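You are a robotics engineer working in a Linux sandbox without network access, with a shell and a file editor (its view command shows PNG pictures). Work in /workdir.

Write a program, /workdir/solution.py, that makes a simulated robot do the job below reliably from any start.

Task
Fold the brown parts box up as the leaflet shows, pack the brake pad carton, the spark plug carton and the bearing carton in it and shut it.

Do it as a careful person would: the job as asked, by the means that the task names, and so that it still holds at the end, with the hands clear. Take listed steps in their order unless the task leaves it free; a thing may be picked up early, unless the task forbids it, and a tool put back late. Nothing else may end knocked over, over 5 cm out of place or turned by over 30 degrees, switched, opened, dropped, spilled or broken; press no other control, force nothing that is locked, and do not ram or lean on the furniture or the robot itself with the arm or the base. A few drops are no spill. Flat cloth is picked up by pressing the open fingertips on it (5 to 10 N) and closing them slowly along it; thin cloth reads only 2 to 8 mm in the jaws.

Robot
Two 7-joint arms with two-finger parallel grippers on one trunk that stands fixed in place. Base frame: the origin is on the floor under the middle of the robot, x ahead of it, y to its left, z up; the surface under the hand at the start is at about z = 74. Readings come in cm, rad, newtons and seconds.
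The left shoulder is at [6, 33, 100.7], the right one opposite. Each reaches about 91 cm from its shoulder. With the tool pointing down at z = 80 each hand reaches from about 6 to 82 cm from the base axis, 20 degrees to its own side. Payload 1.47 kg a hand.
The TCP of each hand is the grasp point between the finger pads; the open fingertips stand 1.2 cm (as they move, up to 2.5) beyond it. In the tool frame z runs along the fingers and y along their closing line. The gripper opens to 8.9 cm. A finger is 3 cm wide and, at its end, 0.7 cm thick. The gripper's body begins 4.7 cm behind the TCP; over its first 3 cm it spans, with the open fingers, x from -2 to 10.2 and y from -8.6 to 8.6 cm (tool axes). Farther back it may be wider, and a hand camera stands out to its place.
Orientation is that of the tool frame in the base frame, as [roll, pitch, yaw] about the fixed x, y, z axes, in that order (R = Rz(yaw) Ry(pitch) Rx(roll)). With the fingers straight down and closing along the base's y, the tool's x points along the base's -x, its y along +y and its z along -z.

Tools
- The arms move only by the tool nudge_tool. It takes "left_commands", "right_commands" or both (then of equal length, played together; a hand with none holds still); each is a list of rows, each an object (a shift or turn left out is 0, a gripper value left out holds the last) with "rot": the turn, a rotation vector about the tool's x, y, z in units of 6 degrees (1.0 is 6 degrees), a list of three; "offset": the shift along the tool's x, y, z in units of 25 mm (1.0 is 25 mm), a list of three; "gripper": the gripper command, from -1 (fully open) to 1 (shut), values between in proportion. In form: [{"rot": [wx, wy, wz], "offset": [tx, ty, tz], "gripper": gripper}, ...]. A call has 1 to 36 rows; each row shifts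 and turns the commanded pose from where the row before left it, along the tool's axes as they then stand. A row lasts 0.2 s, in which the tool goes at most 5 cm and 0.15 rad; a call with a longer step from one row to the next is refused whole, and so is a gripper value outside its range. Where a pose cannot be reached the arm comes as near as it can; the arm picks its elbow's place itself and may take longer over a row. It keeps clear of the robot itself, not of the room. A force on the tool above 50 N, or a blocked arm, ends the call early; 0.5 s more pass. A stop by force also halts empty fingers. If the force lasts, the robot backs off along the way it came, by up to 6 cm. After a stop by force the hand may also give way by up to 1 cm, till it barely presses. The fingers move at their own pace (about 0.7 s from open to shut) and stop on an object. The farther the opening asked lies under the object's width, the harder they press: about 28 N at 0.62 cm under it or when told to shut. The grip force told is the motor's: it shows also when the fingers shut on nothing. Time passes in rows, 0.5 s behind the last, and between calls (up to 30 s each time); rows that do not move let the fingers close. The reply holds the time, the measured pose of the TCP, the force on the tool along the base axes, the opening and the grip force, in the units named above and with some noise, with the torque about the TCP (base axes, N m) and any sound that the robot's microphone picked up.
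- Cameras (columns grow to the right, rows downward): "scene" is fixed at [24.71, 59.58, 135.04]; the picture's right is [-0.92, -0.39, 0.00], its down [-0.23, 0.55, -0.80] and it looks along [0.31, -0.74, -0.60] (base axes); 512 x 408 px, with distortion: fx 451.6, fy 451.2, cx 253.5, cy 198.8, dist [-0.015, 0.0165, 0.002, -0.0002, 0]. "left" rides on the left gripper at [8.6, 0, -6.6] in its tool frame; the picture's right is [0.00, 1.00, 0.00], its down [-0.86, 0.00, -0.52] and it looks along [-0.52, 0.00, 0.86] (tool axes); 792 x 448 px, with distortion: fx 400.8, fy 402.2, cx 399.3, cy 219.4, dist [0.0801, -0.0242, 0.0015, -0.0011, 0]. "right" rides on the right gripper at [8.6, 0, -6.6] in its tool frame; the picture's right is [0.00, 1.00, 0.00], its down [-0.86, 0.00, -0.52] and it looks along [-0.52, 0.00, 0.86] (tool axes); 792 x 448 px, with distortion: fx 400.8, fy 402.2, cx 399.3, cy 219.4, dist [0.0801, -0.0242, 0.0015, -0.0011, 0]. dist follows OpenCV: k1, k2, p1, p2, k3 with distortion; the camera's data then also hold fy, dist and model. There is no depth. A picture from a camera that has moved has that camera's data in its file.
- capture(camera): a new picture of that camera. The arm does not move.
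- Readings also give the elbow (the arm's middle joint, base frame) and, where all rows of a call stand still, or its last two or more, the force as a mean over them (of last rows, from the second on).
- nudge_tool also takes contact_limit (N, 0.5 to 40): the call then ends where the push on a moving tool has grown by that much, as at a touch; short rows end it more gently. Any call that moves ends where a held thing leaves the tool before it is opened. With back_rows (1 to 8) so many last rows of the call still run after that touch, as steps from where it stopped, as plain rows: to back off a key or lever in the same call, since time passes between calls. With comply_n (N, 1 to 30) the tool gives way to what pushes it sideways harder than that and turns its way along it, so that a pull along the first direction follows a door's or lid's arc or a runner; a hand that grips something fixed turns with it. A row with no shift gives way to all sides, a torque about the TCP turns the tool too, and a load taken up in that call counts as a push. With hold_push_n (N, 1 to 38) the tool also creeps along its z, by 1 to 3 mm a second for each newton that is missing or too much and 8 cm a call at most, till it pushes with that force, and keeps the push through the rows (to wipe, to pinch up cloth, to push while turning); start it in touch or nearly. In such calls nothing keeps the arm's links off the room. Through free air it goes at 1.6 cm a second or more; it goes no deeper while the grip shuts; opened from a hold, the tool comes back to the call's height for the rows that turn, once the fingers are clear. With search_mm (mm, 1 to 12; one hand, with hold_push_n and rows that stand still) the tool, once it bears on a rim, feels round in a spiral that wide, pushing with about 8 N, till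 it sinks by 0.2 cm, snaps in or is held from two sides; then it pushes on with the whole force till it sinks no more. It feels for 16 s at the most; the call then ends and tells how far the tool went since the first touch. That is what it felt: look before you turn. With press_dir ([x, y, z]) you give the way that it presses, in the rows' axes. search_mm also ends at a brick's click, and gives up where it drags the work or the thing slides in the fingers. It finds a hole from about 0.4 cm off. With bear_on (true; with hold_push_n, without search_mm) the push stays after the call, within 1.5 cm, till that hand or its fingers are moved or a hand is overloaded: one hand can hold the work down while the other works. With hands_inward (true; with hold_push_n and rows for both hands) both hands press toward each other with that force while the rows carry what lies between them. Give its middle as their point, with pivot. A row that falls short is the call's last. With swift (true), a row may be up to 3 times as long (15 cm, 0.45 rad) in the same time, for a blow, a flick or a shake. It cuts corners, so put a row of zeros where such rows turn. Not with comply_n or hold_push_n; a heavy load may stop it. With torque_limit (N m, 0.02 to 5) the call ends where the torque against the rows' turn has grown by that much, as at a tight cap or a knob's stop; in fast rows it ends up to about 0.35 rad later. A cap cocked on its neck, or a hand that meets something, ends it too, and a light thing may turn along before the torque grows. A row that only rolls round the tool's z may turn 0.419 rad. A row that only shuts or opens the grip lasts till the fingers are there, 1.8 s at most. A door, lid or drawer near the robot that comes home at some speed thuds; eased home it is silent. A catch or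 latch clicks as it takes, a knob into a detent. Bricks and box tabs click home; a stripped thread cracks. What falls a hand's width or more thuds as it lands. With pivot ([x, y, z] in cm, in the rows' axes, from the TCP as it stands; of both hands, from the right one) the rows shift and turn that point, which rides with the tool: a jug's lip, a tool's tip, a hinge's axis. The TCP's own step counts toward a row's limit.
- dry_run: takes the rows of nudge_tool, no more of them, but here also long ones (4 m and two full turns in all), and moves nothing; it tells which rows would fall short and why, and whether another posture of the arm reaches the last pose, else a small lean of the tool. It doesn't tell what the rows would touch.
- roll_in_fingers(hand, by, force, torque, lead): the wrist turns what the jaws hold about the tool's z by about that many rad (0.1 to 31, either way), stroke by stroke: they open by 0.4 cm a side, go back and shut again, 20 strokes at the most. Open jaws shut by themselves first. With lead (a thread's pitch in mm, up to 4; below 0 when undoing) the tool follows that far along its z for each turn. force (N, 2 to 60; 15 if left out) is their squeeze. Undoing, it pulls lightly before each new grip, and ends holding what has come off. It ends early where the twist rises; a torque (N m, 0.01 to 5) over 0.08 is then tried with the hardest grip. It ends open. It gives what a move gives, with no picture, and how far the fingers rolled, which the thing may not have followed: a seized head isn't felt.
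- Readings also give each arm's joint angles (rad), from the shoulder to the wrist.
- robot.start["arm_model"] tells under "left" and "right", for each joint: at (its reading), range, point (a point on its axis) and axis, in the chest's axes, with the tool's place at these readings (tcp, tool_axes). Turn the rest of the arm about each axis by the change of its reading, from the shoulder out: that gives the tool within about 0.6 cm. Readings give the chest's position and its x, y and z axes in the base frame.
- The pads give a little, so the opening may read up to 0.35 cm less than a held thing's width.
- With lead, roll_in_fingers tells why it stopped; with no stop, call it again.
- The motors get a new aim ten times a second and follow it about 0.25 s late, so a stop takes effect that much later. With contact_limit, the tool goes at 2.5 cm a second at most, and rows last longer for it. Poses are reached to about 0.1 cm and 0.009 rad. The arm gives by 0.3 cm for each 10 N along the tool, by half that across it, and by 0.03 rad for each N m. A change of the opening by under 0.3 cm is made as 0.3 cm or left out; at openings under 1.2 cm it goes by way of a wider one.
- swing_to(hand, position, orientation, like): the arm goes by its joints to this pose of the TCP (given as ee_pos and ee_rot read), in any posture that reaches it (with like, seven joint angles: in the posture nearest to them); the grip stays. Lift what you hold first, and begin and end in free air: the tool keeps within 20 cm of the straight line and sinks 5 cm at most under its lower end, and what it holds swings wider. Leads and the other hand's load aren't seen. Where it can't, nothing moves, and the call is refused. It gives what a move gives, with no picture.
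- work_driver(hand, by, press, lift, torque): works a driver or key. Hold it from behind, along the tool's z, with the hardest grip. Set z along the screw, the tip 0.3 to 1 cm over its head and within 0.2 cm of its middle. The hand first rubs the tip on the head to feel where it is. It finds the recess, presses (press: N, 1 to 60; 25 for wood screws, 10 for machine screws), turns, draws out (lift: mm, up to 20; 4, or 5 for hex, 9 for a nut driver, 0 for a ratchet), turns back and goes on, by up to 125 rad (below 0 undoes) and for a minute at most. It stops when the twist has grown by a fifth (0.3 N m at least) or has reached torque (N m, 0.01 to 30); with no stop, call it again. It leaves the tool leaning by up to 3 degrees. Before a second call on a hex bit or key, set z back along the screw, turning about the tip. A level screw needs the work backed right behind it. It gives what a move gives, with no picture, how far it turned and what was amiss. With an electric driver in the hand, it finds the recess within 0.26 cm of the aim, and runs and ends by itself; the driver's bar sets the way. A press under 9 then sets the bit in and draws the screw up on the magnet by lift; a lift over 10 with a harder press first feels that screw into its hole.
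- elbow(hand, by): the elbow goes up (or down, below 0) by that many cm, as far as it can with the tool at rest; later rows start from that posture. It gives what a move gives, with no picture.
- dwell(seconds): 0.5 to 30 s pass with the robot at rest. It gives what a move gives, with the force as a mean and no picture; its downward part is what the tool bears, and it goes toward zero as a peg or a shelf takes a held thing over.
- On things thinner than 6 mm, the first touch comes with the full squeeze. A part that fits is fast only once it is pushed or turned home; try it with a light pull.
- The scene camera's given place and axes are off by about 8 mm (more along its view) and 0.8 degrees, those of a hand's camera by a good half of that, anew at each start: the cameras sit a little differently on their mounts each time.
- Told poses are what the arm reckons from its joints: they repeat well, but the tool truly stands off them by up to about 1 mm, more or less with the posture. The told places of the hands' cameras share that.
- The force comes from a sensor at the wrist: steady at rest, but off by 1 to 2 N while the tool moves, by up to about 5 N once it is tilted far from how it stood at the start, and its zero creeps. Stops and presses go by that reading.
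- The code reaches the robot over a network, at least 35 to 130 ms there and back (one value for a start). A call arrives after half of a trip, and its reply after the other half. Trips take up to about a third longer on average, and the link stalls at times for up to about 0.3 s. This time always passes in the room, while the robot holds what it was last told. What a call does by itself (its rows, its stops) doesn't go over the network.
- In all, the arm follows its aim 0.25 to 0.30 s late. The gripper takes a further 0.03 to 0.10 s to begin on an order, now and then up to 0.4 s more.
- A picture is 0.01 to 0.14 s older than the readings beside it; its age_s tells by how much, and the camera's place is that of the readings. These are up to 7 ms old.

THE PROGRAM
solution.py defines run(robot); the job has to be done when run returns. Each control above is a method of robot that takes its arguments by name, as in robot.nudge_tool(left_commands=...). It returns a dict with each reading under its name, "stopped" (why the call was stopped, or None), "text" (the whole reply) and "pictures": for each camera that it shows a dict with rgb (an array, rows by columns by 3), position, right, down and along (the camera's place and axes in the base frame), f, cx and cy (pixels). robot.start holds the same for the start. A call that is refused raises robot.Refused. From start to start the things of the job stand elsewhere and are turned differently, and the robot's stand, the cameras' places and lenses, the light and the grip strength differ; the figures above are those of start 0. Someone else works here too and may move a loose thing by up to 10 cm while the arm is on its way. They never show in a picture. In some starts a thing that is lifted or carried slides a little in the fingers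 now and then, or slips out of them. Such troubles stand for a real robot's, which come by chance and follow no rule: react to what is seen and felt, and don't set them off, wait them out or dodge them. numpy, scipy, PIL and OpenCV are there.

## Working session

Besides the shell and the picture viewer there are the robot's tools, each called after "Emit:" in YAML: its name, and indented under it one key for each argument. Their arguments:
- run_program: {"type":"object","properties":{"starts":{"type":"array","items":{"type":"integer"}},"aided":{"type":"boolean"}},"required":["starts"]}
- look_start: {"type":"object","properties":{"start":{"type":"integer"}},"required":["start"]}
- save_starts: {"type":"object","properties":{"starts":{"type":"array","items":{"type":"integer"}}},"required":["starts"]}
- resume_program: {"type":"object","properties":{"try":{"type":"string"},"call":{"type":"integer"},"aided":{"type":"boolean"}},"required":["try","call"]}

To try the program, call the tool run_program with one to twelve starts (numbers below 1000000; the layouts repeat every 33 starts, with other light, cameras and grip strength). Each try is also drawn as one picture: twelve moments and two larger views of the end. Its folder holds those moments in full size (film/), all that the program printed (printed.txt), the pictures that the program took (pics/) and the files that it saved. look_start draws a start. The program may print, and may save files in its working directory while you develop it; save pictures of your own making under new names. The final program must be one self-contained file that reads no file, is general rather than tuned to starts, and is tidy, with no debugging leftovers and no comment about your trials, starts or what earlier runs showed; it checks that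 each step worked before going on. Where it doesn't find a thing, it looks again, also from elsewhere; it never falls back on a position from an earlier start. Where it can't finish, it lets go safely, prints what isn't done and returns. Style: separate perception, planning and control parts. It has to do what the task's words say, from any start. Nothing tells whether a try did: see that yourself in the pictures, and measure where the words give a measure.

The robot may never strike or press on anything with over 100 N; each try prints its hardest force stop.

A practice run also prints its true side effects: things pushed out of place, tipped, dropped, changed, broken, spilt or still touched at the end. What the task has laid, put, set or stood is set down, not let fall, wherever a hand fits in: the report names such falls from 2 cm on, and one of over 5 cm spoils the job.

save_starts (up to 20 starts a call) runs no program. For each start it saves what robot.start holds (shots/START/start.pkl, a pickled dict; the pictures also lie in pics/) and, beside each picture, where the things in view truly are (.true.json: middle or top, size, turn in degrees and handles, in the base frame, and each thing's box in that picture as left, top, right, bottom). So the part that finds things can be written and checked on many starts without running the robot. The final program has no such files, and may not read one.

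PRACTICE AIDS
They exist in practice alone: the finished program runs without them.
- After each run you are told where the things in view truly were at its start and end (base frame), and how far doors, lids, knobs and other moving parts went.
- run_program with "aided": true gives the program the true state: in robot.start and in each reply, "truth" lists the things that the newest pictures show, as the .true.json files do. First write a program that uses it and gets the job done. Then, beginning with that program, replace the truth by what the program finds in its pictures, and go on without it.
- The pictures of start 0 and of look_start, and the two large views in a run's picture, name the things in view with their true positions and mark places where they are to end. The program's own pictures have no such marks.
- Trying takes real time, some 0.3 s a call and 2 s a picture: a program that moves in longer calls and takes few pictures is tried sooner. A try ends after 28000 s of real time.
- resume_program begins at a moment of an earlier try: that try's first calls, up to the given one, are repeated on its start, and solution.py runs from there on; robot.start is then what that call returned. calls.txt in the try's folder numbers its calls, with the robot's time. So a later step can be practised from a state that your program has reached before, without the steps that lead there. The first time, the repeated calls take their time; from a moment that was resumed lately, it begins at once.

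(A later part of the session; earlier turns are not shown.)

```bash
cd /workdir; cat src/d_control.py
```

```text
# ======================================================================================
# Control
# ======================================================================================

class Arms:
    """Moves the hands through absolute poses and keeps the latest readings."""

    MAX_ROWS = 36

    def __init__(self, robot):
        self.robot = robot
        self.reading = robot.start
        self.aim = {hand: self.pose(hand) for hand in HANDS}
        self.pressing = set()
        self.clicks = 0

    def pose(self, hand):
        angles = self.reading[NAME[hand] + '_ee_rot']
        return Pose(np.array(self.reading[NAME[hand] + '_ee_pos']),
                    Rotation.from_euler('xyz', angles).as_matrix())

    def view(self, hand, reply=None):
        """A new picture from the hand's camera, or the one in an earlier reply."""
        picture = (reply or self.robot.capture(camera=NAME[hand]))['pictures'][NAME[hand]]
        return View(hand, picture, {each: self.pose(each)._replace(opening=self.opening(each)) for each in HANDS})

    def point(self, hand, tool_point):
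        pose = self.pose(hand)
        return pose.position + pose.axes @ tool_point

    def force(self, hand):
        return np.array(self.reading[NAME[hand] + '_ft_force'])

    def opening(self, hand):
        return self.reading[NAME[hand] + '_opening']

    def move(self, hand, path, step=4.0, rest=0, carrying=False, may_stop=False, **options):
        """Runs through the poses and rests some rows; tells whether a touch ended it early."""
        todo = subdivide(self.aim[hand], path + path[-1:] * rest, step)
        while todo:
            batch = todo[:self.MAX_ROWS]
            rows = [self.row(a, b) for a, b in zip([self.aim[hand]] + batch, batch)]
            try:
                self.reading = self.robot.nudge_tool(**{NAME[hand] + '_commands': rows}, **options)
            except self.robot.Refused as refusal:
                raise Setback('a move of the %s hand was refused' % NAME[hand]) from refusal
            text = self.reading['text']
            self.clicks += text.count('click')
            if not self.reading['stopped']:
                self.aim[hand], todo = batch[-1], todo[len(batch):]
                continue
            self.aim[hand] = self.pose(hand)
            if 'left the tool' not in text:
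                if may_stop or 'contact_limit' in options:
                    return True
                raise Setback('the %s hand was stopped' % NAME[hand])
            if carrying:
                raise Setback('it slipped out of the %s hand' % NAME[hand])
            row = re.search(r'in row (\d+)', text)
            done = int(row.group(1)) - 1 if row else len(batch) - 1
            todo = subdivide(self.aim[hand], todo[done:], step)
        return False

    @staticmethod
    def row(start, end):
        rotation = Rotation.from_matrix(start.axes.T @ end.axes).as_rotvec()
        row = {'offset': list((end.position - start.position) @ start.axes / 2.5),
               'rot': list(np.degrees(rotation) / 6)}
        if end.opening is not None:
            row['gripper'] = float(np.clip(1 - 2 * end.opening / OPEN, -1, 1))
        return row

    def travel(self, hand, goal, height, **options):
        """Goes up to the height above the table, over to the goal and down to it."""
        self.ease_off(hand)
        roll = np.degrees(self.reading[NAME[hand] + '_joint angles'][-1])
        self.move(hand, route(hand, self.aim[hand], roll, goal, height), rest=2, **options)
        self.aim[hand] = self.pose(hand)
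        if np.linalg.norm(self.aim[hand].position - goal.position) > 1.0:
            raise Setback('the %s hand fell short of its goal' % NAME[hand])

    def shift(self, hand, offset, step=1.5, **options):
        aim = self.aim[hand]
        return self.move(hand, [Pose(aim.position + offset, aim.axes)], step, **options)

    def grip(self, hand, opening, rest=0):
        self.move(hand, [self.aim[hand]._replace(opening=opening)], rest=rest)
        return self.opening(hand)

    def press_direction(self, hand):
        """Down and a little toward the shoulder: the way in which the tip does not skid."""
        to_shoulder = (shoulder(hand) - self.aim[hand].position) * (1, 1, 0)
        return unit(0.45 * unit(to_shoulder) - EZ)

    def press(self, hand):
        """Leaves the hand pressing, with less force where the arm is stretched or gives way."""
        force = np.interp(np.linalg.norm((self.aim[hand].position - shoulder(hand))[:2]), (60, 70), (36, 29))
        self.pressing.add(hand)
        for push in (force, force - 6, force - 12):
            aim = self.aim[hand]
            if not self.move(hand, [aim], rest=10, may_stop=True, hold_push_n=float(push), bear_on=True,
                             press_dir=list(self.press_direction(hand) @ aim.axes)):
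                return
        raise Setback('the %s hand cannot hold the box down' % NAME[hand])

    def ease_off(self, hand):
        if hand in self.pressing:
            self.pressing.remove(hand)
            self.aim[hand] = self.pose(hand)
            self.shift(hand, 0.4 * EZ - 3.2 * self.press_direction(hand), step=0.7, rest=2)
            self.aim[hand] = self.pose(hand)

    def let_go(self, hand):
        """Sets down what the hand carries, frees what it presses or pinches and draws it up."""
        self.ease_off(hand)
        self.aim[hand] = self.pose(hand)
        if self.opening(hand) > 2.1 and self.reading[NAME[hand] + '_grasp_force'] > 10:
            self.shift(hand, -6 * EZ, 0.5, contact_limit=4)
        rise = TABLE_Z + 16 - self.aim[hand].position[2]
        if rise > 0:
            self.move(hand, [self.aim[hand]._replace(opening=self.opening(hand) + 1.5)], rest=2, may_stop=True)
            self.shift(hand, rise * EZ, 0.8, may_stop=True)


# ---- Holding the box ----

def hold_spot(hand, x):
    """Where a hand holds the card down: on its own side, to leave room for the other hand."""
    return vec(x, 3.3 * hand, CARD)


def hold_down(arms, box, hand, x, height):
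    arms.travel(hand, box.tips_at(hold_spot(hand, x) + 0.62 * EZ, attitude(0, hand * EY, 20)), height)
    arms.press(hand)


def holds(arms, box, hand, x):
    miss = box.local(arms.point(hand, between_tips())) - hold_spot(hand, x)
    return hand in arms.pressing and np.linalg.norm(miss) < 2.0


def check_pinch(opening, thickness, what):
    if not thickness - 0.22 < opening < thickness + 0.3:
        raise Setback('%s is not between the fingers' % what)


def side_grip(box, hand, x, opening=None):
    return box.pose(vec(x, FLOOR_Y * hand, 1.6), attitude(0), opening, between_tips())


def pinch_side(arms, box, hand, x):
    """Takes the side wall next to the hand between the fingers, which stands it upright."""
    arms.travel(hand, side_grip(box, hand, x, 5.0), 10)
    check_pinch(arms.grip(hand, 0, rest=1), CARD, 'the side wall')


def drag(arms, box, hand, goal):
    pinch_side(arms, box, hand, 0)
    steps = int(max(np.linalg.norm(goal.origin - box.origin) / 1.5, abs(goal.yaw - box.yaw) / 3)) + 1
    arms.move(hand, [side_grip(box.blend(goal, k / steps), hand, 0) for k in range(1, steps + 1)], rest=2)
    arms.grip(hand, 5.0)


# ---- Folding a panel that lies flat on the table ----

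class FlatPanel:
    """Folds a side wall or a lid wing with the outer finger of the hand on that side."""

    def __init__(self, arms, box, hand, x, crease_y, width):
        self.arms, self.box, self.hand, self.width = arms, box, hand, width
        self.out = hand * EY
        self.crease = vec(x, crease_y * hand, 0)

    def finger(self, out, z, lean=3, opening=OPEN):
        place = self.crease + out * self.out + z * EZ
        return self.box.pad_at(place, attitude(0, self.out, lean), self.out, opening)

    def felt(self):
        """Where the end of the pad is, as the distance out from the crease and the height."""
        tip = pad_tip(attitude(0), self.out, self.arms.opening(self.hand))
        place = self.box.local(self.arms.point(self.hand, tip)) - self.crease
        return place @ self.out, place[2]

    def prise(self, push, top):
        """Pushes the pad against the cut edge and lifts it by friction till it stays ajar."""
        arms, hand, width = self.arms, self.hand, self.width
        arms.travel(hand, self.finger(width + 0.7, 0.6), 10)
        zero = arms.force(hand)

        def load():
            force = (arms.force(hand) - zero) @ self.box.axes
            return force @ self.out, force[2]

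        for z in np.arange(0.05, -0.9, -0.12):
            arms.move(hand, [self.finger(width + 0.7, z)], 0.15, rest=2)
            if load()[1] > 1.0:
                break
        z += load()[1] / STIFF_ALONG - 0.08
        out = width - 0.8 * push / STIFF_ACROSS
        for _ in range(4):
            arms.move(hand, [self.finger(out, z)], 0.25, rest=2)
            if load()[0] > push - 1.2:
                break
            out -= (push - load()[0]) / STIFF_ACROSS
        edge = self.felt()[0]
        preload = edge - out
        arms.move(hand, [self.finger(edge - width * (1 - cos(a)) - preload * np.interp(a, (30, 60), (1, 0.8)),
                                     z + 0.96 * width * sin(a))
                         for a in sweep(0, top, 4.5)[1:]], rest=2)
        held = load()[0] > push / 3
        way_down = [self.finger(edge * cos(a) + 0.3, z + edge * sin(a) - 0.2) for a in np.linspace(top - 8, 20, 3)]
        arms.move(hand, way_down + [self.finger(width + 1.2, 1.5)], 1.0)
        return held

    def push_over(self):
        """Gets under the raised panel and pushes it far past upright, as card springs back."""
        def behind(a):
            return self.finger(3.2 * cos(a), CREASE_Z + 3.2 * sin(a),
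                               np.interp(a, (90, 150), (35, 10)), np.interp(a, (60, 110), (OPEN, 4)))

        under = [self.finger(self.width + 0.9, 0.4, 25), self.finger(self.width - 0.8, 0.45, 25),
                 self.finger(self.width - 1.4, 1.0, 35)]
        self.arms.move(self.hand, under + [behind(a) for a in sweep(40, 170, 10)], 0.6, rest=5)
        self.arms.move(self.hand, [behind(a) for a in sweep(155, 70, 17)], 1.0)

    def curl_over(self, angle):
        """Carries the edge of a short, stiff panel round on the pad and then presses it flat."""
        width, lap = self.width, 0.9

        def on_edge(a, preload):
            return self.finger(width * cos(a) + CREASE_Z * sin(a) - preload, CREASE_Z + width * sin(a) - lap)

        def behind(a):
            return self.finger((width - lap) * cos(a), CREASE_Z + (width - lap) * sin(a),
                               np.interp(a, (90, 150), (3, 8)), np.interp(a, (90, 130), (OPEN, 5)))

        rise = [on_edge(angle, -1.2)] + [on_edge(a, 0.9) for a in np.arange(angle, 85, 6)] + [behind(90)]
        self.arms.move(self.hand, rise, 0.4, rest=2)
        self.arms.move(self.hand, [behind(a) for a in sweep(100, 185, 10)], 0.6, rest=5)
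        self.arms.move(self.hand, [behind(a) for a in sweep(175, 45, 22)] + [self.finger(width + 0.5, width + 1)], 1.0)


# ---- Ears and front wall ----

def fold_ear(arms, box, hand, end):
    """Sweeps an ear inward. A back ear is then clamped flat on its side wall, so that it
    springs back to square; a front ear stays short of square, to lean on the front wall."""
    axes = attitude(0)

    def behind(a):
        along = vec(end * cos(a), -hand * sin(a), 0)
        across = vec(-end * sin(a), -hand * cos(a), 0)
        stand_off = CREASE_Z + 1.45 * abs(sin(a)) + 1.3 * max(0, cos(a))
        place = vec(EAR_X * end, 9.2 * hand, 2.2) + 3.6 * along - stand_off * across
        return box.pad_at(place, axes, -hand * EY, np.interp(a, (10, 70), (0, 5)))

    arms.travel(hand, behind(-55), 9.5)
    if end == FRONT:
        arms.move(hand, [behind(a) for a in sweep(-40, 152, 15)], 1.2, rest=2)
        arms.move(hand, [behind(a) for a in sweep(135, 75, 20)], 1.5)
        return
    clamp = [box.tips_at(vec(2.6, (9.3 - w / 2) * hand, 2.2), axes, w) for w in (3.2, 2.4, 1.6)]
    arms.move(hand, [behind(a) for a in sweep(-40, 135, 15)], 1.2)
    arms.move(hand, clamp + [box.tips_at(vec(2.6, 8.85 * hand, 2.2), axes)], 0.4, rest=5)
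    clamped = arms.opening(hand)
    arms.move(hand, [box.tips_at(vec(2.6, 8.5 * hand, z), axes, 2.5) for z in (2.2, 6.0)], 0.8)
    if not 0.6 < clamped < 1.6:
        raise Setback('the back ear was not clamped')


def raise_front_wall(arms, box, hand):
    """Lifts the front wall from below, where it overhangs the table, and creases it upright."""
    def finger(x, z):
        return box.pad_at(vec(x, 4 * hand, z), attitude(-90 * hand, -EX, 35), -EX, 4.6)

    def behind(a):
        return finger(-FLOOR_X - 7.6 * cos(a), CREASE_Z + 7.6 * sin(a))

    arms.travel(hand, finger(-18, 1.5), 10)
    arms.move(hand, [finger(-17.6, -1.6), finger(-15.2, -1.6)] + [behind(a) for a in sweep(0, 90, 11)], 1.0, rest=2)
    arms.move(hand, [behind(a) for a in (70, 55, 40)] + [finger(-16.5, 8)], 1.5)


def roll_wall_top(arms, box, hand):
    """One finger stands the front wall up and rolls its top over the ears, while the other
    finger keeps the side wall upright, so that its ear lies low enough. It stays there."""
    opening = 6.0
    corner = between_tips(opening) + vec(1.43, hand * opening / 2, 0)

    def finger(x, z, other_y, pitch, lean=28):
        axes = turn(EY, -pitch) @ turn(EZ, -10 * hand) @ attitude(0, hand * EY, lean)
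        y = hand * (other_y + opening * axes[1, 1])
        return box.pose(vec(x, y, z), axes, opening, corner)

    def over(a, other_y):
        return finger(-7.1 + 2.6 * sin(a) - CREASE_Z * cos(a), 4.44 + 2.6 * cos(a) + CREASE_Z * sin(a),
                      other_y, 18 - a / 5)

    def down(a):
        return finger(-6.43 + 2.2 * cos(a) + CREASE_Z * sin(a), 4.44 - 2.2 * sin(a) + CREASE_Z * cos(a),
                      9.35, -a / 2)

    arms.travel(hand, finger(-17, 2.8, 11, 0, 5), 11)
    arms.move(hand, [finger(-15.8, 3.2, 11, 0, 5), finger(-13.5, 5, 11, 3, 12), finger(-10.3, 6.6, 11, 10, 22),
                     over(0, 11), over(20, 11)], 0.8, rest=2)
    arms.move(hand, [over(25, 9.3)], 0.5, rest=2)
    arms.move(hand, [over(a, 9.3) for a in range(35, 91, 11)] + [down(a) for a in (10, 20, 30)], 0.5, rest=2)


def astride_front_wall(box, hand, y, z, opening):
    return box.pad_at(vec(-7.4, y * hand, z), attitude(90 * hand), -EX, opening)


def take_over_inner_wall(arms, box, hand):
    """Comes down astride the front wall, the inner finger on the rolled-over inner wall."""
    arms.travel(hand, astride_front_wall(box, hand, 3, 6, 3.6), 11)
    arms.move(hand, [astride_front_wall(box, hand, 3, 3, 3.6)], 0.5, rest=2)


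def catch_inner_wall(arms, box, hand):
    """Gets astride a front wall that has sprung back with its top already rolled over."""
    def fingers(x, z, opening=OPEN):
        axes = turn(EX, 10 * hand) @ attitude(90 * hand, -EX, 19)
        return box.pad_at(vec(x, hand, z), axes, -EX, opening)

    arms.travel(hand, fingers(-11.8, 2.2), 11)
    arms.move(hand, [fingers(-9.5, 2.4), fingers(-7.4, 3.7)], 0.6, rest=2)
    arms.move(hand, [fingers(-7.4, 3.7, opening) for opening in (7.5, 6, 4.8, 3.8)], 0.4, rest=2)
    arms.move(hand, [astride_front_wall(box, hand, 3, 3, 3.6)], 0.2, rest=2)


def squeeze_inner_wall(arms, box, hand):
    """Squeezes the inner wall against the front wall. The pad goes down past its lower edge,
    between the tabs, and carries that edge along, so that the tabs do not jam on the floor.
    Where the fingers are too weak for the last bit, the arm tugs too."""
    def astride(y, z, opening):
        return astride_front_wall(box, hand, y, z, opening)

    arms.move(hand, [astride(2, 2.2, 3.3), astride(1, 1.3, 3.2), astride(1, 0.42, 3.2)], 0.4, rest=2)
    for opening in (2.6, 2.1, 1.6):
        arms.move(hand, [astride(1, 0.42, opening)._replace(opening=opening - 0.5)], 0.4, rest=3)
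    for tug in (0.0, 0.4, 0.8, 1.2):
        arms.move(hand, [astride(1, 0.42, 1.0 - tug)._replace(opening=0)], 0.4, rest=5)
        if arms.opening(hand) < 3 * CARD + 0.17:
            break
    arms.move(hand, [astride(1, 0.6, 1.0)._replace(opening=3.5)], rest=2)
    arms.shift(hand, 7 * EZ)


def press_wall_top(arms, box, hand):
    """Pushes the inner wall's tabs down into their slots."""
    def tips(z):
        return box.tips_at(vec(-6.65, 3 * hand, z), attitude(90 * hand))

    arms.travel(hand, tips(7.5), 10)
    arms.move(hand, [tips(5.3)], 1.0, rest=2)
    arms.move(hand, [tips(4.15)], 0.25, rest=3)
    arms.move(hand, [tips(7.5)], 1.0)


# ---- Back wall, flap and lid ----

def grip_tray(arms, box, hand, tilt):
    arms.travel(hand, tray_grip(box, hand, tilt, 3.5), 11 if tilt < 5 else 16)
    check_pinch(arms.grip(hand, 0, rest=1), CARD, 'the side wall')


def raise_back_wall(arms, box, hand, tilt):
    """Creases the back wall by rolling the tray up onto it, while the lid is held down."""
    top = farthest_roll(box, hand)
    grip_tray(arms, box, hand, tilt)
    arms.move(hand, [tray_grip(box, hand, a) for a in sweep(tilt + 5, top, 6)], rest=5)
    arms.move(hand, [tray_grip(box, hand, a) for a in sweep(top - 5, top / 2, 6)], rest=2)
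    arms.grip(hand, 3.5)
    arms.shift(hand, box.axes @ turn(EY, top / 2) @ vec(0, 0, 4.5))


def lower_tray(arms, box, hand, tilt):
    """Sets the tray down again, which lifts the lid; the hand goes on holding it."""
    arms.move(hand, [tray_grip(box, hand, a) for a in sweep(tilt, 0, 6)], rest=2)


def bend_flap(arms, box, hand, slope):
    """Pushes the lid up to where its flap can be pinched, and bends the flap by leaning it
    forward while the lid goes down again."""
    def place(a, radius):
        return BACK_CREASE + vec(radius * cos(a), 2.5 * hand, radius * sin(a))

    def push(a, gap=0.0, opening=OPEN):
        axes = (turn(EY, np.interp(a, (45, 80), (-10, 6)))
                @ attitude(-90 * hand, hand * EY, np.interp(a, (40, 70), (20, 0))))
        return box.pad_at(place(a, WALL + LID + TUCK) + gap * EX + 2.0 * axes[:, 2], axes, EX, opening)

    def pinch(a, flap):
        axes = turn(EY, 90 - a - flap) @ attitude(-90 * hand)
        return box.tips_at(place(a, WALL + LID) - 1.5 * axes[:, 2], axes)

    arms.travel(hand, push(slope, 1.2), 18)
    arms.move(hand, [push(a) for a in sweep(slope, 80, 3)], 1.0)
    arms.move(hand, [push(80, 0.2, opening) for opening in (7, 5.5, 4, 2.5, 1)] + [pinch(80, 4)], 0.5, rest=4)
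    check_pinch(arms.opening(hand), CARD, 'the flap')
    arms.move(hand, [pinch(80 - 58 * share, 4 + 116 * share) for share in sweep(0, 1, 0.05)], rest=5)
    arms.move(hand, [pinch(22 + 14 * share, 120 - 55 * share) for share in sweep(0, 1, 0.15)], rest=1)
    arms.grip(hand, 3.0)
    arms.shift(hand, -4.0 * arms.aim[hand].axes[:, 2])


class Lid:
    """Shuts the lid with one hand: the rear finger pushes the lid, the front finger the flap.
    The gap is the angle that the lid still has to go."""

    CREASE = vec(FLOOR_X - 0.05, 0, CREASE_Z + WALL)

    def __init__(self, arms, box, hand):
        self.arms, self.box, self.hand = arms, box, hand

    def rear_finger(self, place, lean=0, opening=OPEN):
        return self.box.pad_at(place + 1.5 * self.hand * EY, attitude(90 * self.hand, -EX, lean), EX, opening)

    def both_fingers(self, front, rear):
        span = rear - front
        return self.rear_finger(rear, np.degrees(np.arctan2(span[2], span[0])), min(np.linalg.norm(span), OPEN))

    def on_lid(self, gap, radius=10.3):
        return self.CREASE + turn(EY, gap) @ vec(-radius, 0, CREASE_Z)

    def on_flap(self, gap, droop):
        return self.CREASE + turn(EY, gap) @ vec(-LID, 0, 0) + turn(EY, -droop) @ vec(-2.8, 0, CREASE_Z)

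    def swing_over(self, far_end):
        """Hooks the far end of the lid: the back wall rises first, then the wings go in."""
        slope, distance = rise_of(far_end)
        x, _, z = far_end - self.CREASE
        open_by = np.degrees(np.arctan2(z, -x))

        def behind(a, gap=0.0):
            corner = BACK_CREASE + distance * vec(cos(a), 0, sin(a))
            return self.rear_finger(corner + vec(gap + 0.1, 0, -1.7), np.interp(a, (40, 70), (10, 0)))

        rise = [behind(slope, 1.8)] + [behind(a) for a in sweep(slope, 90, 4)] if slope < 100 else []
        fall = [self.rear_finger(self.on_lid(gap, np.interp(gap, (25, 80), (10.3, 11.6))))
                for gap in sweep(min(85, open_by + 12), 22, 4)]
        first, *way = rise + fall
        self.arms.travel(self.hand, first, max(19, far_end[2] + 6.5))
        self.arms.move(self.hand, way, 1.0, rest=2)

    def back_up(self, hand):
        """Sets the other hand behind the box, which would else slide away from the flap's push."""
        def tips(x):
            return self.box.tips_at(vec(x, 0, 1.2), attitude(0, hand * EY, 25))

        self.arms.travel(hand, tips(9.8), 16)
        self.arms.move(hand, [tips(8.75)], 0.3, rest=2)

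    def tuck(self):
        arms, hand = self.arms, self.hand
        lid = self.on_lid(19)
        arms.move(hand, [self.both_fingers(lid - 8.5 * EX, lid), self.both_fingers(self.on_flap(19, 30), lid)], 0.4, rest=3)
        arms.move(hand, [self.both_fingers(self.on_flap(19, droop), lid) for droop in sweep(36, 95, 5)], 0.3, rest=3)
        guide = self.on_flap(14.5, 95)
        way_in = [self.both_fingers(self.on_flap(gap, 95), self.on_lid(gap)) for gap in (17.5, 16, 14.5)]
        way_in += [self.both_fingers(guide - (14.5 - gap) / 10 * EX, self.on_lid(gap)) for gap in sweep(13.5, 8, 1)]
        if arms.move(hand, way_in, 0.3, rest=2, contact_limit=12):
            raise Setback('the flap did not go in')
        clear = vec(-7.5, 0, 5.3)
        arms.move(hand, [self.both_fingers(clear, self.on_lid(gap)) for gap in sweep(8, -0.2, 1.5)], 0.4, rest=3)
        arms.shift(hand, 3 * EZ, 0.6)


# ---- Cartons ----

def pick_up(arms, hand, carton, frame, floor, azimuth, opening):
    arms.travel(hand, carton_grip(frame, carton, floor + 2.2, azimuth, opening), 11)
    if arms.move(hand, [carton_grip(frame, carton, floor, azimuth)], 0.5, rest=2, contact_limit=6):
        raise Setback('the fingers met something above the ' + carton.name)
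    check_pinch(arms.grip(hand, carton.width - 0.8, rest=2), carton.width, 'the ' + carton.name)


def carry(arms, hand, carton, frame, azimuth, lift):
    goal = carton_grip(frame, carton, lift, azimuth)
    arms.travel(hand, goal, goal.position[2] - TABLE_Z, carrying=True)


def set_down(arms, hand, carton, frame, azimuth, floor):
    """Lowers the carton till it bears and lets it go; keeps it if it bears on something higher."""
    goal = carton_grip(frame, carton, floor - 0.15, azimuth)
    arms.move(hand, [carton_grip(frame, carton, floor + 0.8, azimuth)], 0.5, carrying=True, contact_limit=4)
    if arms.pose(hand).position[2] > goal.position[2] + 1.7:
        return False
    arms.move(hand, [goal], 0.25, rest=2, contact_limit=4)
    arms.grip(hand, carton.width + 0.7, rest=2)
    arms.shift(hand, 6 * EZ)
    return True
```

```bash
cd /workdir; cat src/e_job.py
```

```text
# ======================================================================================
# The job
# ======================================================================================

ROLLED = {'front wall': 89.0, 'wall top': 98.0, 'inner wall': 14.0}
LOCKED = {'front wall': 89.5, 'wall top': 81.0, 'inner wall': 98.0}
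SQUARE = {NAME[hand] + part: 89.5 for hand in HANDS for part in (' side', ' front ear')}
SHUT = {'back wall': 87.5, 'lid': 93.0, 'flap': 87.0}
AJAR = {'back wall': 90.0, 'lid': 68.0}
HOLD_FLOOR, HOLD_LID = 1.5, 17.8
OVER_CARTONS, OVER_WALL = 3.2, 4.95     # heights at which a carton is carried


class Job:
    """Takes the leaflet's steps in order; each is repeated till the cameras show it done."""

    def __init__(self, robot):
        self.arms = Arms(robot)
        self.state = self.table_edge = self.work = self.first = None
        self.cartons = {}

    @property
    def box(self):
        return frame_of(self.state)

    def steps(self):
        return [('find the blank and the cartons', self.survey),
                ('make room round the blank', self.make_room),
                ('fold up the sides', self.fold_sides),
                ('fold in the ears', self.fold_ears),
                ('raise the front wall', self.raise_front),
                ('roll the front wall over and lock it', self.lock_front),
                ('raise the back wall', self.raise_back),
                ("fold the lid's wings", self.fold_wings),
                ("fold the lid's flap", self.fold_flap),
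                ('pack the cartons', self.pack),
                ('shut the lid', self.shut)]

    def insist(self, done, act, check, tries=4):
        """Acts and checks till it is done. After a setback both hands let go first."""
        for attempt in range(tries):
            if done():
                return
            try:
                act(attempt)
            except Setback as setback:
                print('Setback: %s.' % setback)
                self.let_go()
            check()
        if not done():
            raise Setback('it did not work in %d attempts' % tries)

    def insist_on_fold(self, done, act, hand, *loose):
        self.insist(done, act, lambda: self.look(hand, *loose, expecting=done))

    def let_go(self):
        for hand in sorted(HANDS, key=lambda hand: hand in self.arms.pressing):
            self.arms.let_go(hand)

    # ---- Looking ----

    def go(self, hand, pose):
        now = self.arms.pose(hand)
        if np.linalg.norm(now.position - pose.position) > 1.5 or not np.allclose(now.axes, pose.axes, atol=0.06):
            self.arms.travel(hand, pose, 19)

    def stand_by(self, hand):
        self.go(hand, lookouts(self.box, hand)[0])

    def look(self, hand, *loose, expecting=lambda: True):
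        """Brings the state up to date from the hand's lookout. Where the box is not found or
        is not as expected, views from other places are added."""
        views, before = [], self.state
        for pose in lookouts(self.box, hand):
            self.go(hand, pose)
            views.append(self.arms.view(hand))
            self.state = track_box(views, before, loose) or track_box(views[-1:], before, loose) or self.state
            if self.state is not before and expecting():
                return
        if self.state is before:
            raise Setback('the box does not look as expected')

    def survey(self):
        """Finds the blank, the table's edge and the cartons, and calibrates the cameras."""
        views = [self.arms.view(hand, self.arms.robot.start) for hand in HANDS]
        inner_first = sorted(HANDS, key=lambda hand: hand * self.arms.pose(hand).position[1])
        for poses in zip(*map(survey_poses, inner_first)):
            for hand, pose in zip(inner_first, poses):
                self.arms.travel(hand, pose, 24)
            views = views + [self.arms.view(hand) for hand in HANDS]
            self.state = find_blank(views)
            self.table_edge = find_table_edge(views[-2:], self.state)
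            if self.table_edge and support(views[-2:], self.state) > DOUBTFUL:
                for hand in sorted(HANDS, key=lambda hand: -hand * self.box.y):
                    self.stand_by(hand)
                views += [self.arms.view(hand) for hand in HANDS]
                self.state = calibrate(views, self.state)
                if all(support([view], self.state) > DOUBTFUL for view in views[-2:]):
                    break
            views = []
        else:
            raise Setback('the blank is not in sight')
        self.work, self.first = workplace(self.table_edge), first_side(self.box)
        for carton in CARTONS:
            sighting = self.sight(views, carton)
            if not sighting or sighting.misfit > 3 * FLAT_ON_ITS_FACE:
                self.find(carton)

    def floor_at(self, frame):
        x, y, _ = self.box.local(frame.origin)
        return CARD if abs(x) < FLOOR_X and abs(y) < FLOOR_Y else 0.0

    def hand_for(self, carton):
        return LEFT if self.cartons[carton.name].y > self.box.y else RIGHT

    def sight(self, views, carton):
        sighting = sight_carton(views, self.state, carton, self.table_edge)
        if sighting and self.floor_at(sighting.frame):
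            sighting = sight_carton(views, self.state, carton, self.table_edge, CARD)
        if sighting:
            self.cartons[carton.name] = sighting.frame
        return sighting

    def search(self, carton):
        """Looks all over the table for a carton that is not where it was."""
        for poses in zip(*map(survey_poses, HANDS)):
            for hand, pose in zip(HANDS, poses):
                self.arms.travel(hand, pose, 24)
            if self.sight([self.arms.view(hand) for hand in HANDS], carton):
                return
        raise Setback('the %s is not in sight' % carton.name)

    def find(self, carton):
        """Measures a carton from close by, from several sides if it glares or is partly hidden."""
        if carton.name not in self.cartons:
            self.search(carton)
        sightings = []
        for azimuth in (0, 50, 100, -35):
            hand = self.hand_for(carton)
            self.stand_by(-hand)
            self.arms.travel(hand, close_look(self.cartons[carton.name], azimuth * hand), 19)
            sighting = self.sight([self.arms.view(hand)], carton)
            if not sighting:
                self.search(carton)
            elif sighting.misfit < FLAT_ON_ITS_FACE:
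                return
            else:
                sightings.append(sighting)
        if sightings:
            self.cartons[carton.name] = min(sightings, key=lambda sighting: sighting.misfit).frame

    # ---- Moving cartons ----

    def other_cartons(self, carton):
        return np.vstack([carton_rim(other, self.cartons[other.name]) for other in CARTONS if other is not carton])

    def take(self, carton):
        """Grips a carton where it was just found; tells the hand, its azimuth on the carton
        and where the carton's near end lies in that hand's picture."""
        hand, frame = self.hand_for(carton), self.cartons[carton.name]
        floor = self.floor_at(frame)
        obstacles = np.vstack([self.other_cartons(carton), *EDGES.place(self.state, slice(None))])
        azimuth, opening = choose_grip(hand, carton, frame, floor, obstacles)
        pick_up(self.arms, hand, carton, frame, floor, azimuth, opening)
        view = self.arms.view(hand)
        end = held_end(view, carton)
        if np.median(abs(end - expected_end(view, self.state, carton, frame, floor))) > 30:
            raise Setback('the %s is gripped off its middle' % carton.name)
        return hand, azimuth, end

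    def make_room(self):
        for carton in sorted(CARTONS, key=lambda carton: -abs(self.cartons[carton.name].y)):
            self.park(carton)

    def park(self, carton):
        def clear():
            return not in_the_way(carton_rim(carton, self.cartons[carton.name]), self.box, self.work, self.first)

        def move_aside(_):
            place = parking_place(carton, self.cartons[carton.name], self.other_cartons(carton),
                                  self.table_edge, self.box, self.work, self.first)
            if not place:
                raise Setback('there is no free place for the ' + carton.name)
            hand, azimuth, _ = self.take(carton)
            carry(self.arms, hand, carton, place, azimuth, OVER_CARTONS)
            self.put_down(hand, carton, place, azimuth)

        if not clear():
            self.find(carton)
            self.insist(clear, move_aside, lambda: self.find(carton))

    def put_down(self, hand, carton, place, azimuth):
        self.cartons[carton.name] = place
        if not set_down(self.arms, hand, carton, place, azimuth, self.floor_at(place)):
            raise Setback('the %s bears on something' % carton.name)

    def pack(self):
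        """Setting a carton down can push another, so a second round checks them all."""
        for carton in CARTONS * 2:
            self.pack_one(carton)

    def pack_one(self, carton):
        def packed():
            return lies_in_place(self.box, carton, self.cartons[carton.name])

        def bring(attempt):
            source = self.cartons[carton.name]
            hand, azimuth, end = self.take(carton)
            final = carton.azimuth * hand
            if not self.floor_at(source):
                beside = Frame(*self.box.world(vec(carton.place[0], 17 * hand, 0))[:2], self.box.yaw)
                carry(self.arms, hand, carton, beside, final, OVER_WALL)
                self.cartons[carton.name] = beside
                if attempt < 2 and abs(held_end(self.arms.view(hand), carton) - end).max() > 10:
                    print('The %s has slid in the fingers.' % carton.name)
                    return self.put_back(hand, carton, source, azimuth)
            self.look(-hand)
            place = place_in_tray(self.box, carton)
            carry(self.arms, hand, carton, place, final, OVER_WALL)
            self.cartons[carton.name] = place
            if not set_down(self.arms, hand, carton, place, final, CARD):
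                self.put_back(hand, carton, source, azimuth)

        def check():
            self.find(carton)
            self.look(-self.hand_for(carton))

        self.find(carton)
        self.insist(packed, bring, check, tries=6)

    def put_back(self, hand, carton, source, azimuth):
        carry(self.arms, hand, carton, source, azimuth, OVER_WALL)
        self.put_down(hand, carton, source, azimuth)

    # ---- Folding ----

    def hold(self, hand, x):
        """Has the hand hold the box down, and the other hand see where the box then lies."""
        for _ in range(3):
            if holds(self.arms, self.box, hand, x):
                return
            self.stand_by(-hand)
            hold_down(self.arms, self.box, hand, x, 16 if self.state['floor'] > 5 else 10)
            self.look(-hand)
        if not holds(self.arms, self.box, hand, x):
            raise Setback('the box cannot be held down')

    def fold_sides(self):
        self.fold_side(self.first)
        self.bring_to_workplace(self.first)
        self.fold_side(-self.first)

    def fold_side(self, hand):
        side, front, back = (NAME[hand] + part for part in (' side', ' front ear', ' back ear'))

        def fold(attempt):
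            self.hold(-hand, 0)
            panel = FlatPanel(self.arms, self.box, hand, 0, FLOOR_Y, WALL)
            if self.state[side] > 14 or panel.prise(15 + 1.5 * attempt, 48):
                panel.push_over()

        ears_alike = [{**guess, back: guess[front]} for guess in angles_between({side: (0, 100), front: (-45, 5)})]
        self.insist_on_fold(lambda: self.state[side] > 68, fold, hand, ears_alike)

    def bring_to_workplace(self, hand):
        def there():
            return np.linalg.norm(self.box.origin - self.work.origin) < 0.8 and abs(self.box.yaw) < 2.5

        def bring(_):
            self.look(-hand)
            self.go(-hand, min((lookouts(frame, -hand)[0] for frame in (self.box, self.work)),
                               key=lambda pose: hand * pose.position[1]))
            drag(self.arms, self.box, hand, self.work)
            self.state.update(x=self.work.x, y=self.work.y, yaw=self.work.yaw)

        self.insist(there, bring, lambda: self.look(-hand))

    def fold_ears(self):
        self.fold_ears_of(-self.first, 0)
        self.fold_ears_of(self.first, HOLD_FLOOR)

    def fold_ears_of(self, hand, hold_at):
        ears = {BACK: (NAME[hand] + ' back ear', 80), FRONT: (NAME[hand] + ' front ear', 62)}

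        def unfolded():
            return [end for end, (name, least) in ears.items() if self.state[name] < least]

        def fold(_):
            self.hold(-hand, hold_at)
            for end in unfolded():
                fold_ear(self.arms, self.box, hand, end)

        self.insist_on_fold(lambda: not unfolded(), fold, hand,
                            *(angles_between({name: (-50, 130)}) for name, _ in ears.values()))

    def raise_front(self):
        hand = self.first

        def lift(_):
            self.hold(-hand, HOLD_FLOOR)
            raise_front_wall(self.arms, self.box, hand)

        self.insist_on_fold(lambda: self.state['front wall'] > 28, lift, hand, angles_between({'front wall': (0, 70)}))

    def lock_front(self):
        """A wall whose tabs stand on the floor looks like a locked one, so they must be heard too."""
        arms, roller, squeezer = self.arms, self.first, -self.first
        sprung = [{'front wall': wall, 'wall top': 65 * curl, 'inner wall': 50 * curl}
                  for wall in sweep(25, 65, 3) for curl in sweep(0, 1.2, 0.1)]

        def lock(_):
            arms.clicks = 0
            self.look(squeezer)
            if self.state['wall top'] < 35:
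                pinch_side(arms, self.box, squeezer, 1.5)
                self.look(roller)
                roll_wall_top(arms, self.box, roller)
                arms.grip(squeezer, 4)
                take_over_inner_wall(arms, self.box, squeezer)
                arms.shift(roller, self.box.axes @ vec(0, 1.5 * roller, 5), 1.0)
                self.look(roller, [ROLLED])
                pinch_side(arms, self.box, roller, 1.5)
            else:
                pinch_side(arms, self.box, roller, 1.5)
                self.look(squeezer)
                (take_over_inner_wall if upright() else catch_inner_wall)(arms, self.box, squeezer)
            squeeze_inner_wall(arms, self.box, squeezer)
            press_wall_top(arms, self.box, squeezer)
            arms.grip(roller, 4)

        def upright():
            return self.state['front wall'] > 80 and self.state['inner wall'] > 85

        def check():
            self.stand_by(squeezer)
            self.look(roller, [LOCKED] + sprung, expecting=upright)

        self.insist(lambda: upright() and arms.clicks > 0, lock, check, tries=5)
        self.state.update(LOCKED, **SQUARE)

    def raise_back(self):
        hand = -self.first

        def rear(_):
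            self.hold(-hand, HOLD_LID)
            raise_back_wall(self.arms, self.box, hand, self.state['floor'])

        self.insist_on_fold(lambda: self.state['floor'] > 20, rear, hand, angles_between({'floor': (0, 60)}))

    def fold_wings(self):
        self.fold_wing(-self.first)
        self.fold_wing(self.first)

    def fold_wing(self, hand):
        wing = NAME[hand] + ' wing'

        def fold(attempt):
            self.hold(-hand, HOLD_LID)
            panel = FlatPanel(self.arms, self.box, hand, HOLD_LID, LID_Y, TUCK)
            self.arms.travel(hand, panel.finger(TUCK + 0.7, 10), 16)
            if self.state[wing] > 14:
                panel.curl_over(self.state[wing] + 3)
            elif panel.prise(17 + 1.5 * attempt, 55):
                panel.curl_over(25)

        self.insist_on_fold(lambda: self.state[wing] > 80, fold, hand, angles_between({wing: (0, 110)}))

    def fold_flap(self):
        arms, holder, hand = self.arms, self.first, -self.first

        def fold(_):
            tilt = self.state['floor']
            grip_tray(arms, self.box, holder, tilt)
            self.stand_by(hand)
            if tilt:
                lower_tray(arms, self.box, holder, tilt)
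                self.state.update({'floor': 0.0, 'back wall': tilt})
            self.look(hand, angles_between({'back wall': (5, 60)}))
            bend_flap(arms, self.box, hand, rise_of(panel_points(self.state, 'flap')[1])[0])
            self.stand_by(hand)
            arms.grip(holder, 3.5)

        def bent():
            return self.state['flap'] > 45

        def check():
            lid = {'floor': (5, 60)} if self.state['floor'] else {'back wall': (5, 50), 'lid': (0, 36)}
            self.look(hand, angles_between(lid), angles_between({'flap': (0, 110)}), expecting=bent)

        self.insist(bent, fold, check)
        self.stand_by(holder)

    def shut(self):
        sprung = [{**guess, 'flap': self.state['flap']}
                  for guess in angles_between({'back wall': (25, 90), 'lid': (5, 80)})]

        def close(_):
            self.stand_by(LEFT)
            self.look(RIGHT)
            lid = Lid(self.arms, self.box, RIGHT)
            lid.swing_over(panel_points(self.state, 'flap')[0])
            self.state.update(AJAR)
            self.look(LEFT, angles_between({'lid': (55, 80)}))
            lid.box = self.box
            lid.back_up(LEFT)
            lid.tuck()
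            self.stand_by(RIGHT)
            self.arms.shift(LEFT, 1.5 * self.box.axes[:, 0])

        def is_shut():
            return self.state['back wall'] + self.state['lid'] > 177

        def check():
            self.stand_by(RIGHT)
            self.look(LEFT, [SHUT] + sprung, expecting=is_shut)

        self.insist(is_shut, close, check)


def run(robot):
    job = Job(robot)
    steps = job.steps()
    try:
        while steps:
            steps[0][1]()
            steps.pop(0)
    except Setback as setback:
        print('Stopped: %s.' % setback)
        print('Not done: %s.' % '; '.join(name for name, _ in steps))
        job.let_go()
    else:
        print('The box is folded, packed and shut.')
```

```bash
cd /workdir; cat src/a_geometry.py src/c_planning.py
```

```text
"""Folds the brown parts box from its flat blank, packs the three cartons in it and shuts it.

The file has five parts: geometry, perception, planning, control and the job itself.
Lengths are in cm, angles in degrees and forces in N.
"""
import re
from collections import namedtuple
from itertools import product

import cv2
import numpy as np
from scipy.optimize import least_squares
from scipy.spatial import ConvexHull
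from scipy.spatial.distance import cdist
from scipy.spatial.transform import Rotation

# ======================================================================================
# Geometry
# ======================================================================================

# A hand, and the side of the box that is nearest to it, goes by the sign of its y.
LEFT, RIGHT = 1, -1
HANDS = (LEFT, RIGHT)
NAME = {LEFT: 'left', RIGHT: 'right'}
FRONT, BACK = -1, 1
EX, EY, EZ = np.eye(3)
TABLE_Z = 74.0
OPEN = 8.89

Pose = namedtuple('Pose', 'position axes opening', defaults=(None,))


class Setback(Exception):
    """A step did not go as planned."""


def vec(*values):
    return np.array(values, float)


def unit(v):
    return np.asarray(v, float) / np.linalg.norm(v)


def cos(degrees):
    return np.cos(np.radians(degrees))


def sin(degrees):
    return np.sin(np.radians(degrees))


def wrap(angle, period=360):
    return (angle + period / 2) % period - period / 2


def sweep(start, end, step):
    """Evenly spaced values from start to end, both included, at most a step apart."""
    return np.linspace(start, end, int(abs(end - start) / step) + 2)


def turn(axis, degrees):
    return cv2.Rodrigues(unit(axis) * np.radians(degrees))[0]


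def attitude(azimuth, toward=EX, lean=0):
    """Axes of a tool that points down, its camera at the azimuth and its wrist leaning."""
    return turn(np.cross(EZ, toward), lean) @ turn(EZ, azimuth) @ np.diag([1.0, -1.0, -1.0])


def between_tips(opening=0.0):
    """The point between the fingertips in the tool frame; they swing forward as they shut."""
    return vec(0, 0, np.sqrt(5.5 ** 2 - (opening / 2 - 0.9) ** 2) - 3.004)


def pad_tip(axes, direction, opening):
    """The end of the pad, in the tool frame, of the finger that lies toward the direction."""
    return between_tips(opening) + np.sign(axes[:, 1] @ direction) * opening / 2 * EY


class Frame:
    """A frame on the table top."""

    def __init__(self, x, y, yaw):
        self.x, self.y, self.yaw = x, y, yaw
        self.origin = vec(x, y, TABLE_Z)
        self.axes = turn(EZ, yaw)

    def world(self, points):
        return self.origin + np.asarray(points, float) @ self.axes.T

    def local(self, points):
        return (np.asarray(points, float) - self.origin) @ self.axes

    def blend(self, other, share):
        return Frame(*(vec(self.x, self.y, self.yaw) * (1 - share)
                       + vec(other.x, other.y, other.yaw) * share))

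    def pose(self, place, axes, opening, tool_point):
        """The pose that puts a point of the tool at a place, both given in this frame."""
        return Pose(self.world(place - axes @ tool_point), self.axes @ axes, opening)

    def tips_at(self, place, axes, opening=0.0):
        return self.pose(place, axes, opening, between_tips(opening))

    def pad_at(self, place, axes, direction, opening=OPEN):
        return self.pose(place, axes, opening, pad_tip(axes, direction, opening))


TABLE = Frame(0, 0, 0)

# The box has its frame in the middle of its floor: x from the front wall to the lid, y to
# the left. Its creases lie in the middle of the card.
CARD = 0.28
CREASE_Z = CARD / 2
FLOOR_X, FLOOR_Y = 7.15, 9.15
WALL, LID, LID_Y, TUCK = 4.35, 13.3, 8.7, 3.5
EAR_X = 6.83
BACK_CREASE = vec(FLOOR_X, 0, CREASE_Z)

Panel = namedtuple('Panel', 'parent hinge axis outline')


def blank():
    """The panels as they lie flat, parents first. A positive angle folds a panel up."""
    def across(*half):
        return np.array(half + tuple((x, -y) for x, y in reversed(half)))

    panels = {
        'floor': Panel(None, (FLOOR_X, 0), EY, across((-7.15, 9.15), (7.15, 9.15))),
        'front wall': Panel('floor', (-FLOOR_X, 0), EY, across((-11.45, 9.3), (-7.15, 9.3))),
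        'wall top': Panel('front wall', (-11.45, 0), EY, across((-12.12, 8.85), (-11.45, 8.85))),
        'inner wall': Panel('wall top', (-12.12, 0), EY, across(
            (-16.18, 3.3), (-16.5, 3.4), (-16.5, 6.7), (-16.18, 6.8), (-16.18, 8.65), (-12.12, 8.65))),
        'back wall': Panel(None, (FLOOR_X, 0), -EY, across((7.15, 9.15), (11.5, 9.15))),
        'lid': Panel('back wall', (11.5, 0), -EY, across((11.5, 8.7), (24.8, 8.7))),
        'flap': Panel('lid', (24.8, 0), -EY, across((24.8, 8.15), (28.3, 7.2))),
    }
    for hand in HANDS:
        side, mirror = NAME[hand] + ' side', vec(1, hand)
        panels[side] = Panel('floor', (0, FLOOR_Y * hand), hand * EX, mirror * [
            (-6.8, 9.15), (-6.8, 13.5), (6.85, 13.5), (6.85, 9.15)])
        panels[NAME[hand] + ' front ear'] = Panel(side, (-6.8, 0), EY, mirror * [
            (-6.8, 9.42), (-12.3, 9.42), (-12.3, 12.3), (-10.3, 13.3), (-6.8, 13.3)])
        panels[NAME[hand] + ' back ear'] = Panel(side, (6.85, 0), -EY, mirror * [
            (6.85, 9.42), (11.85, 9.42), (11.85, 12.3), (9.9, 13.3), (6.85, 13.3)])
        panels[NAME[hand] + ' wing'] = Panel('lid', (0, LID_Y * hand), hand * EX, mirror * [
            (12.1, 8.7), (12.3, 9.55), (13.0, 10.4), (14.2, 11.3), (15.9, 12.2), (22.8, 12.2), (24.1, 8.7)])
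    return panels


PANELS = blank()


def frame_of(state):
    return Frame(state['x'], state['y'], state['yaw'])


def placements(state):
    """The turn and the shift that bring each panel from the flat blank to its place.

    A state holds the box's x, y and yaw and the angle of each panel. The floor has an angle
    while the tray is reared up on its back crease."""
    frame = frame_of(state)
    placed = {None: (frame.axes, frame.origin)}
    for name, panel in PANELS.items():
        axes, origin = placed[panel.parent]
        hinge, fold = vec(*panel.hinge, CREASE_Z), turn(panel.axis, state[name])
        placed[name] = (axes @ fold, origin + axes @ (hinge - fold @ hinge))
    return tuple(np.array([placed[name][k] for name in PANELS]) for k in (0, 1))


def panel_points(state, name):
    """A panel's outline in the box's frame."""
    axes, origin = (part[list(PANELS).index(name)] for part in placements(state))
    flat = np.array([(x, y, CREASE_Z) for x, y in PANELS[name].outline])
    return frame_of(state).local(origin + flat @ axes.T)


def carried_by(*groups):
    """The panels that move when the creases named in the groups turn."""
    moved = set().union(*groups)
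    for name, panel in PANELS.items():
        if panel.parent in moved:
            moved.add(name)
    return moved


def radius(name, panels):
    """How far the panels reach from a crease when they lie flat."""
    crease = PANELS[name]
    return max(abs((PANELS[other].outline - crease.hinge) @ np.cross(crease.axis, EZ)[:2]).max() for other in panels)


# A carton's tint is the mix of log colours that exceeds 1 on it alone. Its place is in the
# box's frame, and its azimuth is that of the left hand that sets it down there.
Carton = namedtuple('Carton', 'name length width height tint place azimuth')
CARTONS = (
    Carton('brake pad carton', 8.5, 5.2, 2.6, vec(3.3, -5.0, 1.7), (0.2, -4.3), 0),
    Carton('spark plug carton', 8.8, 2.4, 2.4, vec(-1.0, 2.5, -1.5), (0.2, 1.4), 0),
    Carton('bearing carton', 4.8, 4.8, 2.0, vec(-6.0, 0.0, 6.0), (0.2, 5.45), 90),
)


def carton_corners(carton):
    """The corners in the carton's own frame, the four lower ones first."""
    return np.array([(x * carton.length / 2, y * carton.width / 2, z * carton.height)
                     for z in (0, 1) for x, y in ((1, 1), (-1, 1), (-1, -1), (1, -1))])


def carton_rim(carton, frame):
    """Points all round the carton's top."""
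    top = carton_corners(carton)[4:]
    return frame.world(np.linspace(top, np.roll(top, 1, axis=0), 10, endpoint=False).reshape(-1, 3))


# ======================================================================================
# Planning
# ======================================================================================

REACH = 69.5
WRIST = 27.0
STIFF_ALONG, STIFF_ACROSS = 28.0, 14.0


def shoulder(hand):
    return vec(6, 33 * hand, 100.7)


def stretch(hand, pose):
    """How far the wrist is from the shoulder in this pose."""
    return np.linalg.norm(pose.position - WRIST * pose.axes[:, 2] - shoulder(hand))


def subdivide(start, path, step, turn_step=0.14):
    """Cuts a path into pieces that fit one row each."""
    pieces = []
    for end in path:
        shift = end.position - start.position
        rotation = Rotation.from_matrix(start.axes.T @ end.axes).as_rotvec()
        count = int(max(np.linalg.norm(shift) / step, np.linalg.norm(rotation) / turn_step) - 1e-6) + 1
        for share in np.arange(1, count + 1) / count:
            axes = start.axes @ Rotation.from_rotvec(rotation * share).as_matrix()
            pieces.append(Pose(start.position + shift * share, axes, end.opening))
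        start = end
    return pieces


def azimuth_and_tilt(hand, axes, roll=0.0):
    """Splits the tool's axes; of the azimuths a turn apart, it tells the one that the wrist
    reaches from the given roll of its last joint."""
    normal = np.cross(EZ, -axes[:, 2])
    size = np.linalg.norm(normal)
    tilt = normal / max(size, 1e-9) * np.arctan2(size, -axes[2, 2])
    x, y, _ = Rotation.from_rotvec(-tilt).apply(axes[:, 0])
    middle = (roll - 35) * hand
    return middle + wrap(np.degrees(np.arctan2(y, x)) - middle), tilt


def route(hand, start, roll, goal, height):
    """A way up to the height above the table, across and down to the goal."""
    azimuth0, tilt0 = azimuth_and_tilt(hand, start.axes, roll)
    azimuth1, tilt1 = azimuth_and_tilt(hand, goal.axes)
    first, last = (np.maximum(p.position, (-np.inf, -np.inf, TABLE_Z + height)) for p in (start, goal))
    swing = np.radians(abs(azimuth1 - azimuth0)) + np.linalg.norm(tilt1 - tilt0)
    count = int(max(np.linalg.norm(last - first) / 4.0, swing / 0.135)) + 1
    way = [Pose(first, start.axes)] if first[2] > start.position[2] else []
    for share in np.arange(1, count + 1) / count:
        axes = (Rotation.from_rotvec(tilt0 + (tilt1 - tilt0) * share).as_matrix()
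                @ attitude(azimuth0 + (azimuth1 - azimuth0) * share))
        way.append(Pose(first + (last - first) * share, axes, goal.opening))
    return way + ([goal] if last[2] > goal.position[2] else [])


def survey_poses(hand):
    """Poses from which a hand's camera sees its half of the table and the table's edge."""
    return [TABLE.pose(vec(x, y * hand, z), attitude(azimuth * hand, -EX, lean), OPEN, np.zeros(3))
            for x, y, z, azimuth, lean in ((47, 20, 30, 0, 20), (52, 30, 32, 25, 15), (42, 22, 34, -25, 25))]


def lookouts(box, hand):
    """Where a free hand waits: beside the box and above it, with all of it in view."""
    return [box.pose(vec(x, y * hand, z), attitude(90 * hand), OPEN, np.zeros(3))
            for x, y, z in ((4, 14, 22), (-1, 17, 27), (8, 13, 28))]


def close_look(frame, azimuth):
    """The pose from which a carton is seen in the middle of the picture."""
    return TABLE.pose(vec(frame.x, frame.y, 14), attitude(azimuth), OPEN, -EX)


def workplace(table_edge):
    """The box is folded square to the robot, its front wall hanging over the table's edge;
    the farther the table is, the more of it does."""
    return Frame(table_edge + np.interp(table_edge, (24.5, 30, 44.5, 50), (14.5, 10.5, 7.3, 4.5)), 0, 0)


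def first_side(box):
    """The side wall that is the easier to reach where the blank lies."""
    def effort(hand):
        return stretch(hand, box.pad_at(vec(0, 13 * hand, 2), attitude(0, hand * EY, 35), hand * EY))
    return min(HANDS, key=effort)


def tray_grip(box, hand, tilt, opening=None):
    """The grip on a side wall when the tray is rolled up about its back crease."""
    roll = turn(EY, tilt)
    place = BACK_CREASE + roll @ (vec(1.5, FLOOR_Y * hand, 3.25) - BACK_CREASE)
    return box.pose(place, roll @ attitude(0, -EX, 50), opening, np.zeros(3))


def farthest_roll(box, hand):
    return max(a for a in range(0, 91, 2) if a == 0 or stretch(hand, tray_grip(box, hand, a)) < REACH + 0.5)


def rise_of(point):
    """The angle and the distance at which a point of the box stands from the back crease."""
    x, _, z = point - BACK_CREASE
    return np.degrees(np.arctan2(z, x)), np.hypot(x, z)


def in_the_way(points, box, work, hand, margin=0.0):
    """Whether any point lies where a side is raised, the blank is dragged or the box is folded."""
    def within(frame, front, back, half_width, middle=0.0):
        x, y, _ = frame.local(points).T
        return ((x > front - margin) & (x < back + margin) & (abs(y - middle) < half_width + margin)).any()

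    return (within(box, -13, 13, 5, 13.5 * hand) or within(work, -18, 30, 18.5)
            or any(within(box.blend(work, share), -17, 29, 14) for share in (0.25, 0.5, 0.75)))


def parking_place(carton, frame, others, table_edge, box, work, hand):
    """The nearest place that is out of the way and leaves room for fingers round the carton."""
    def free(place):
        rim = carton_rim(carton, place)
        return not in_the_way(rim, box, work, hand, 1.5) and cdist(rim[:, :2], others[:, :2]).min() > 4

    places = [Frame(table_edge + x, y * np.sign(frame.y), frame.yaw) for x in range(8, 28) for y in range(20, 42)]
    places.sort(key=lambda place: np.linalg.norm(place.origin - frame.origin))
    return next(filter(free, places), None)


GRIP_DEPTH = 1.3


def carton_grip(frame, carton, lift, azimuth, opening=None):
    place = vec(0, 0, carton.height - GRIP_DEPTH + lift)
    return frame.pose(place, attitude(azimuth), opening, between_tips(carton.width))


def crowding(pose, obstacles):
    """How many of the points lie where the fingers or the gripper's body would be."""
    x, y, z = ((obstacles - pose.position) @ pose.axes).T
    rise, out = between_tips(pose.opening)[2] + 0.2 - z, abs(y) - pose.opening / 2
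    fingers = (abs(x) < 1.7) & (rise > 0) & (out > -0.2) & (out < 0.9 + 0.3 * rise)
    body = (z < -4.5) & (x > -2.2) & (x < 10.4) & (abs(y) < 8.8)
    return (fingers | body).sum()


def choose_grip(hand, carton, frame, floor, obstacles):
    """The azimuth on the carton and the opening with which the hand comes down most freely."""
    azimuths = [a for a in range(0, 360, 90 if carton.length == carton.width else 180)
                if abs(wrap((frame.yaw + a) * hand - 15)) <= 120]
    azimuths.sort(key=lambda a: abs(wrap((frame.yaw + a) * hand - carton.azimuth)))
    return min(((a, carton.width + room) for room in (2.4, 1.5, 0.8) for a in azimuths),
               key=lambda grip: crowding(carton_grip(frame, carton, floor, *grip), obstacles))


def place_in_tray(box, carton):
    return Frame(*box.world(vec(*carton.place, 0))[:2], box.yaw)


def lies_in_place(box, carton, frame):
    """Whether the carton leaves room for the others and for the lid's wings and flap."""
    corners = place_in_tray(box, carton).local(frame.world(carton_corners(carton)))
    return (abs(corners[:, :2]).max(0) < (5.3, carton.width / 2 + 0.6)).all()
```

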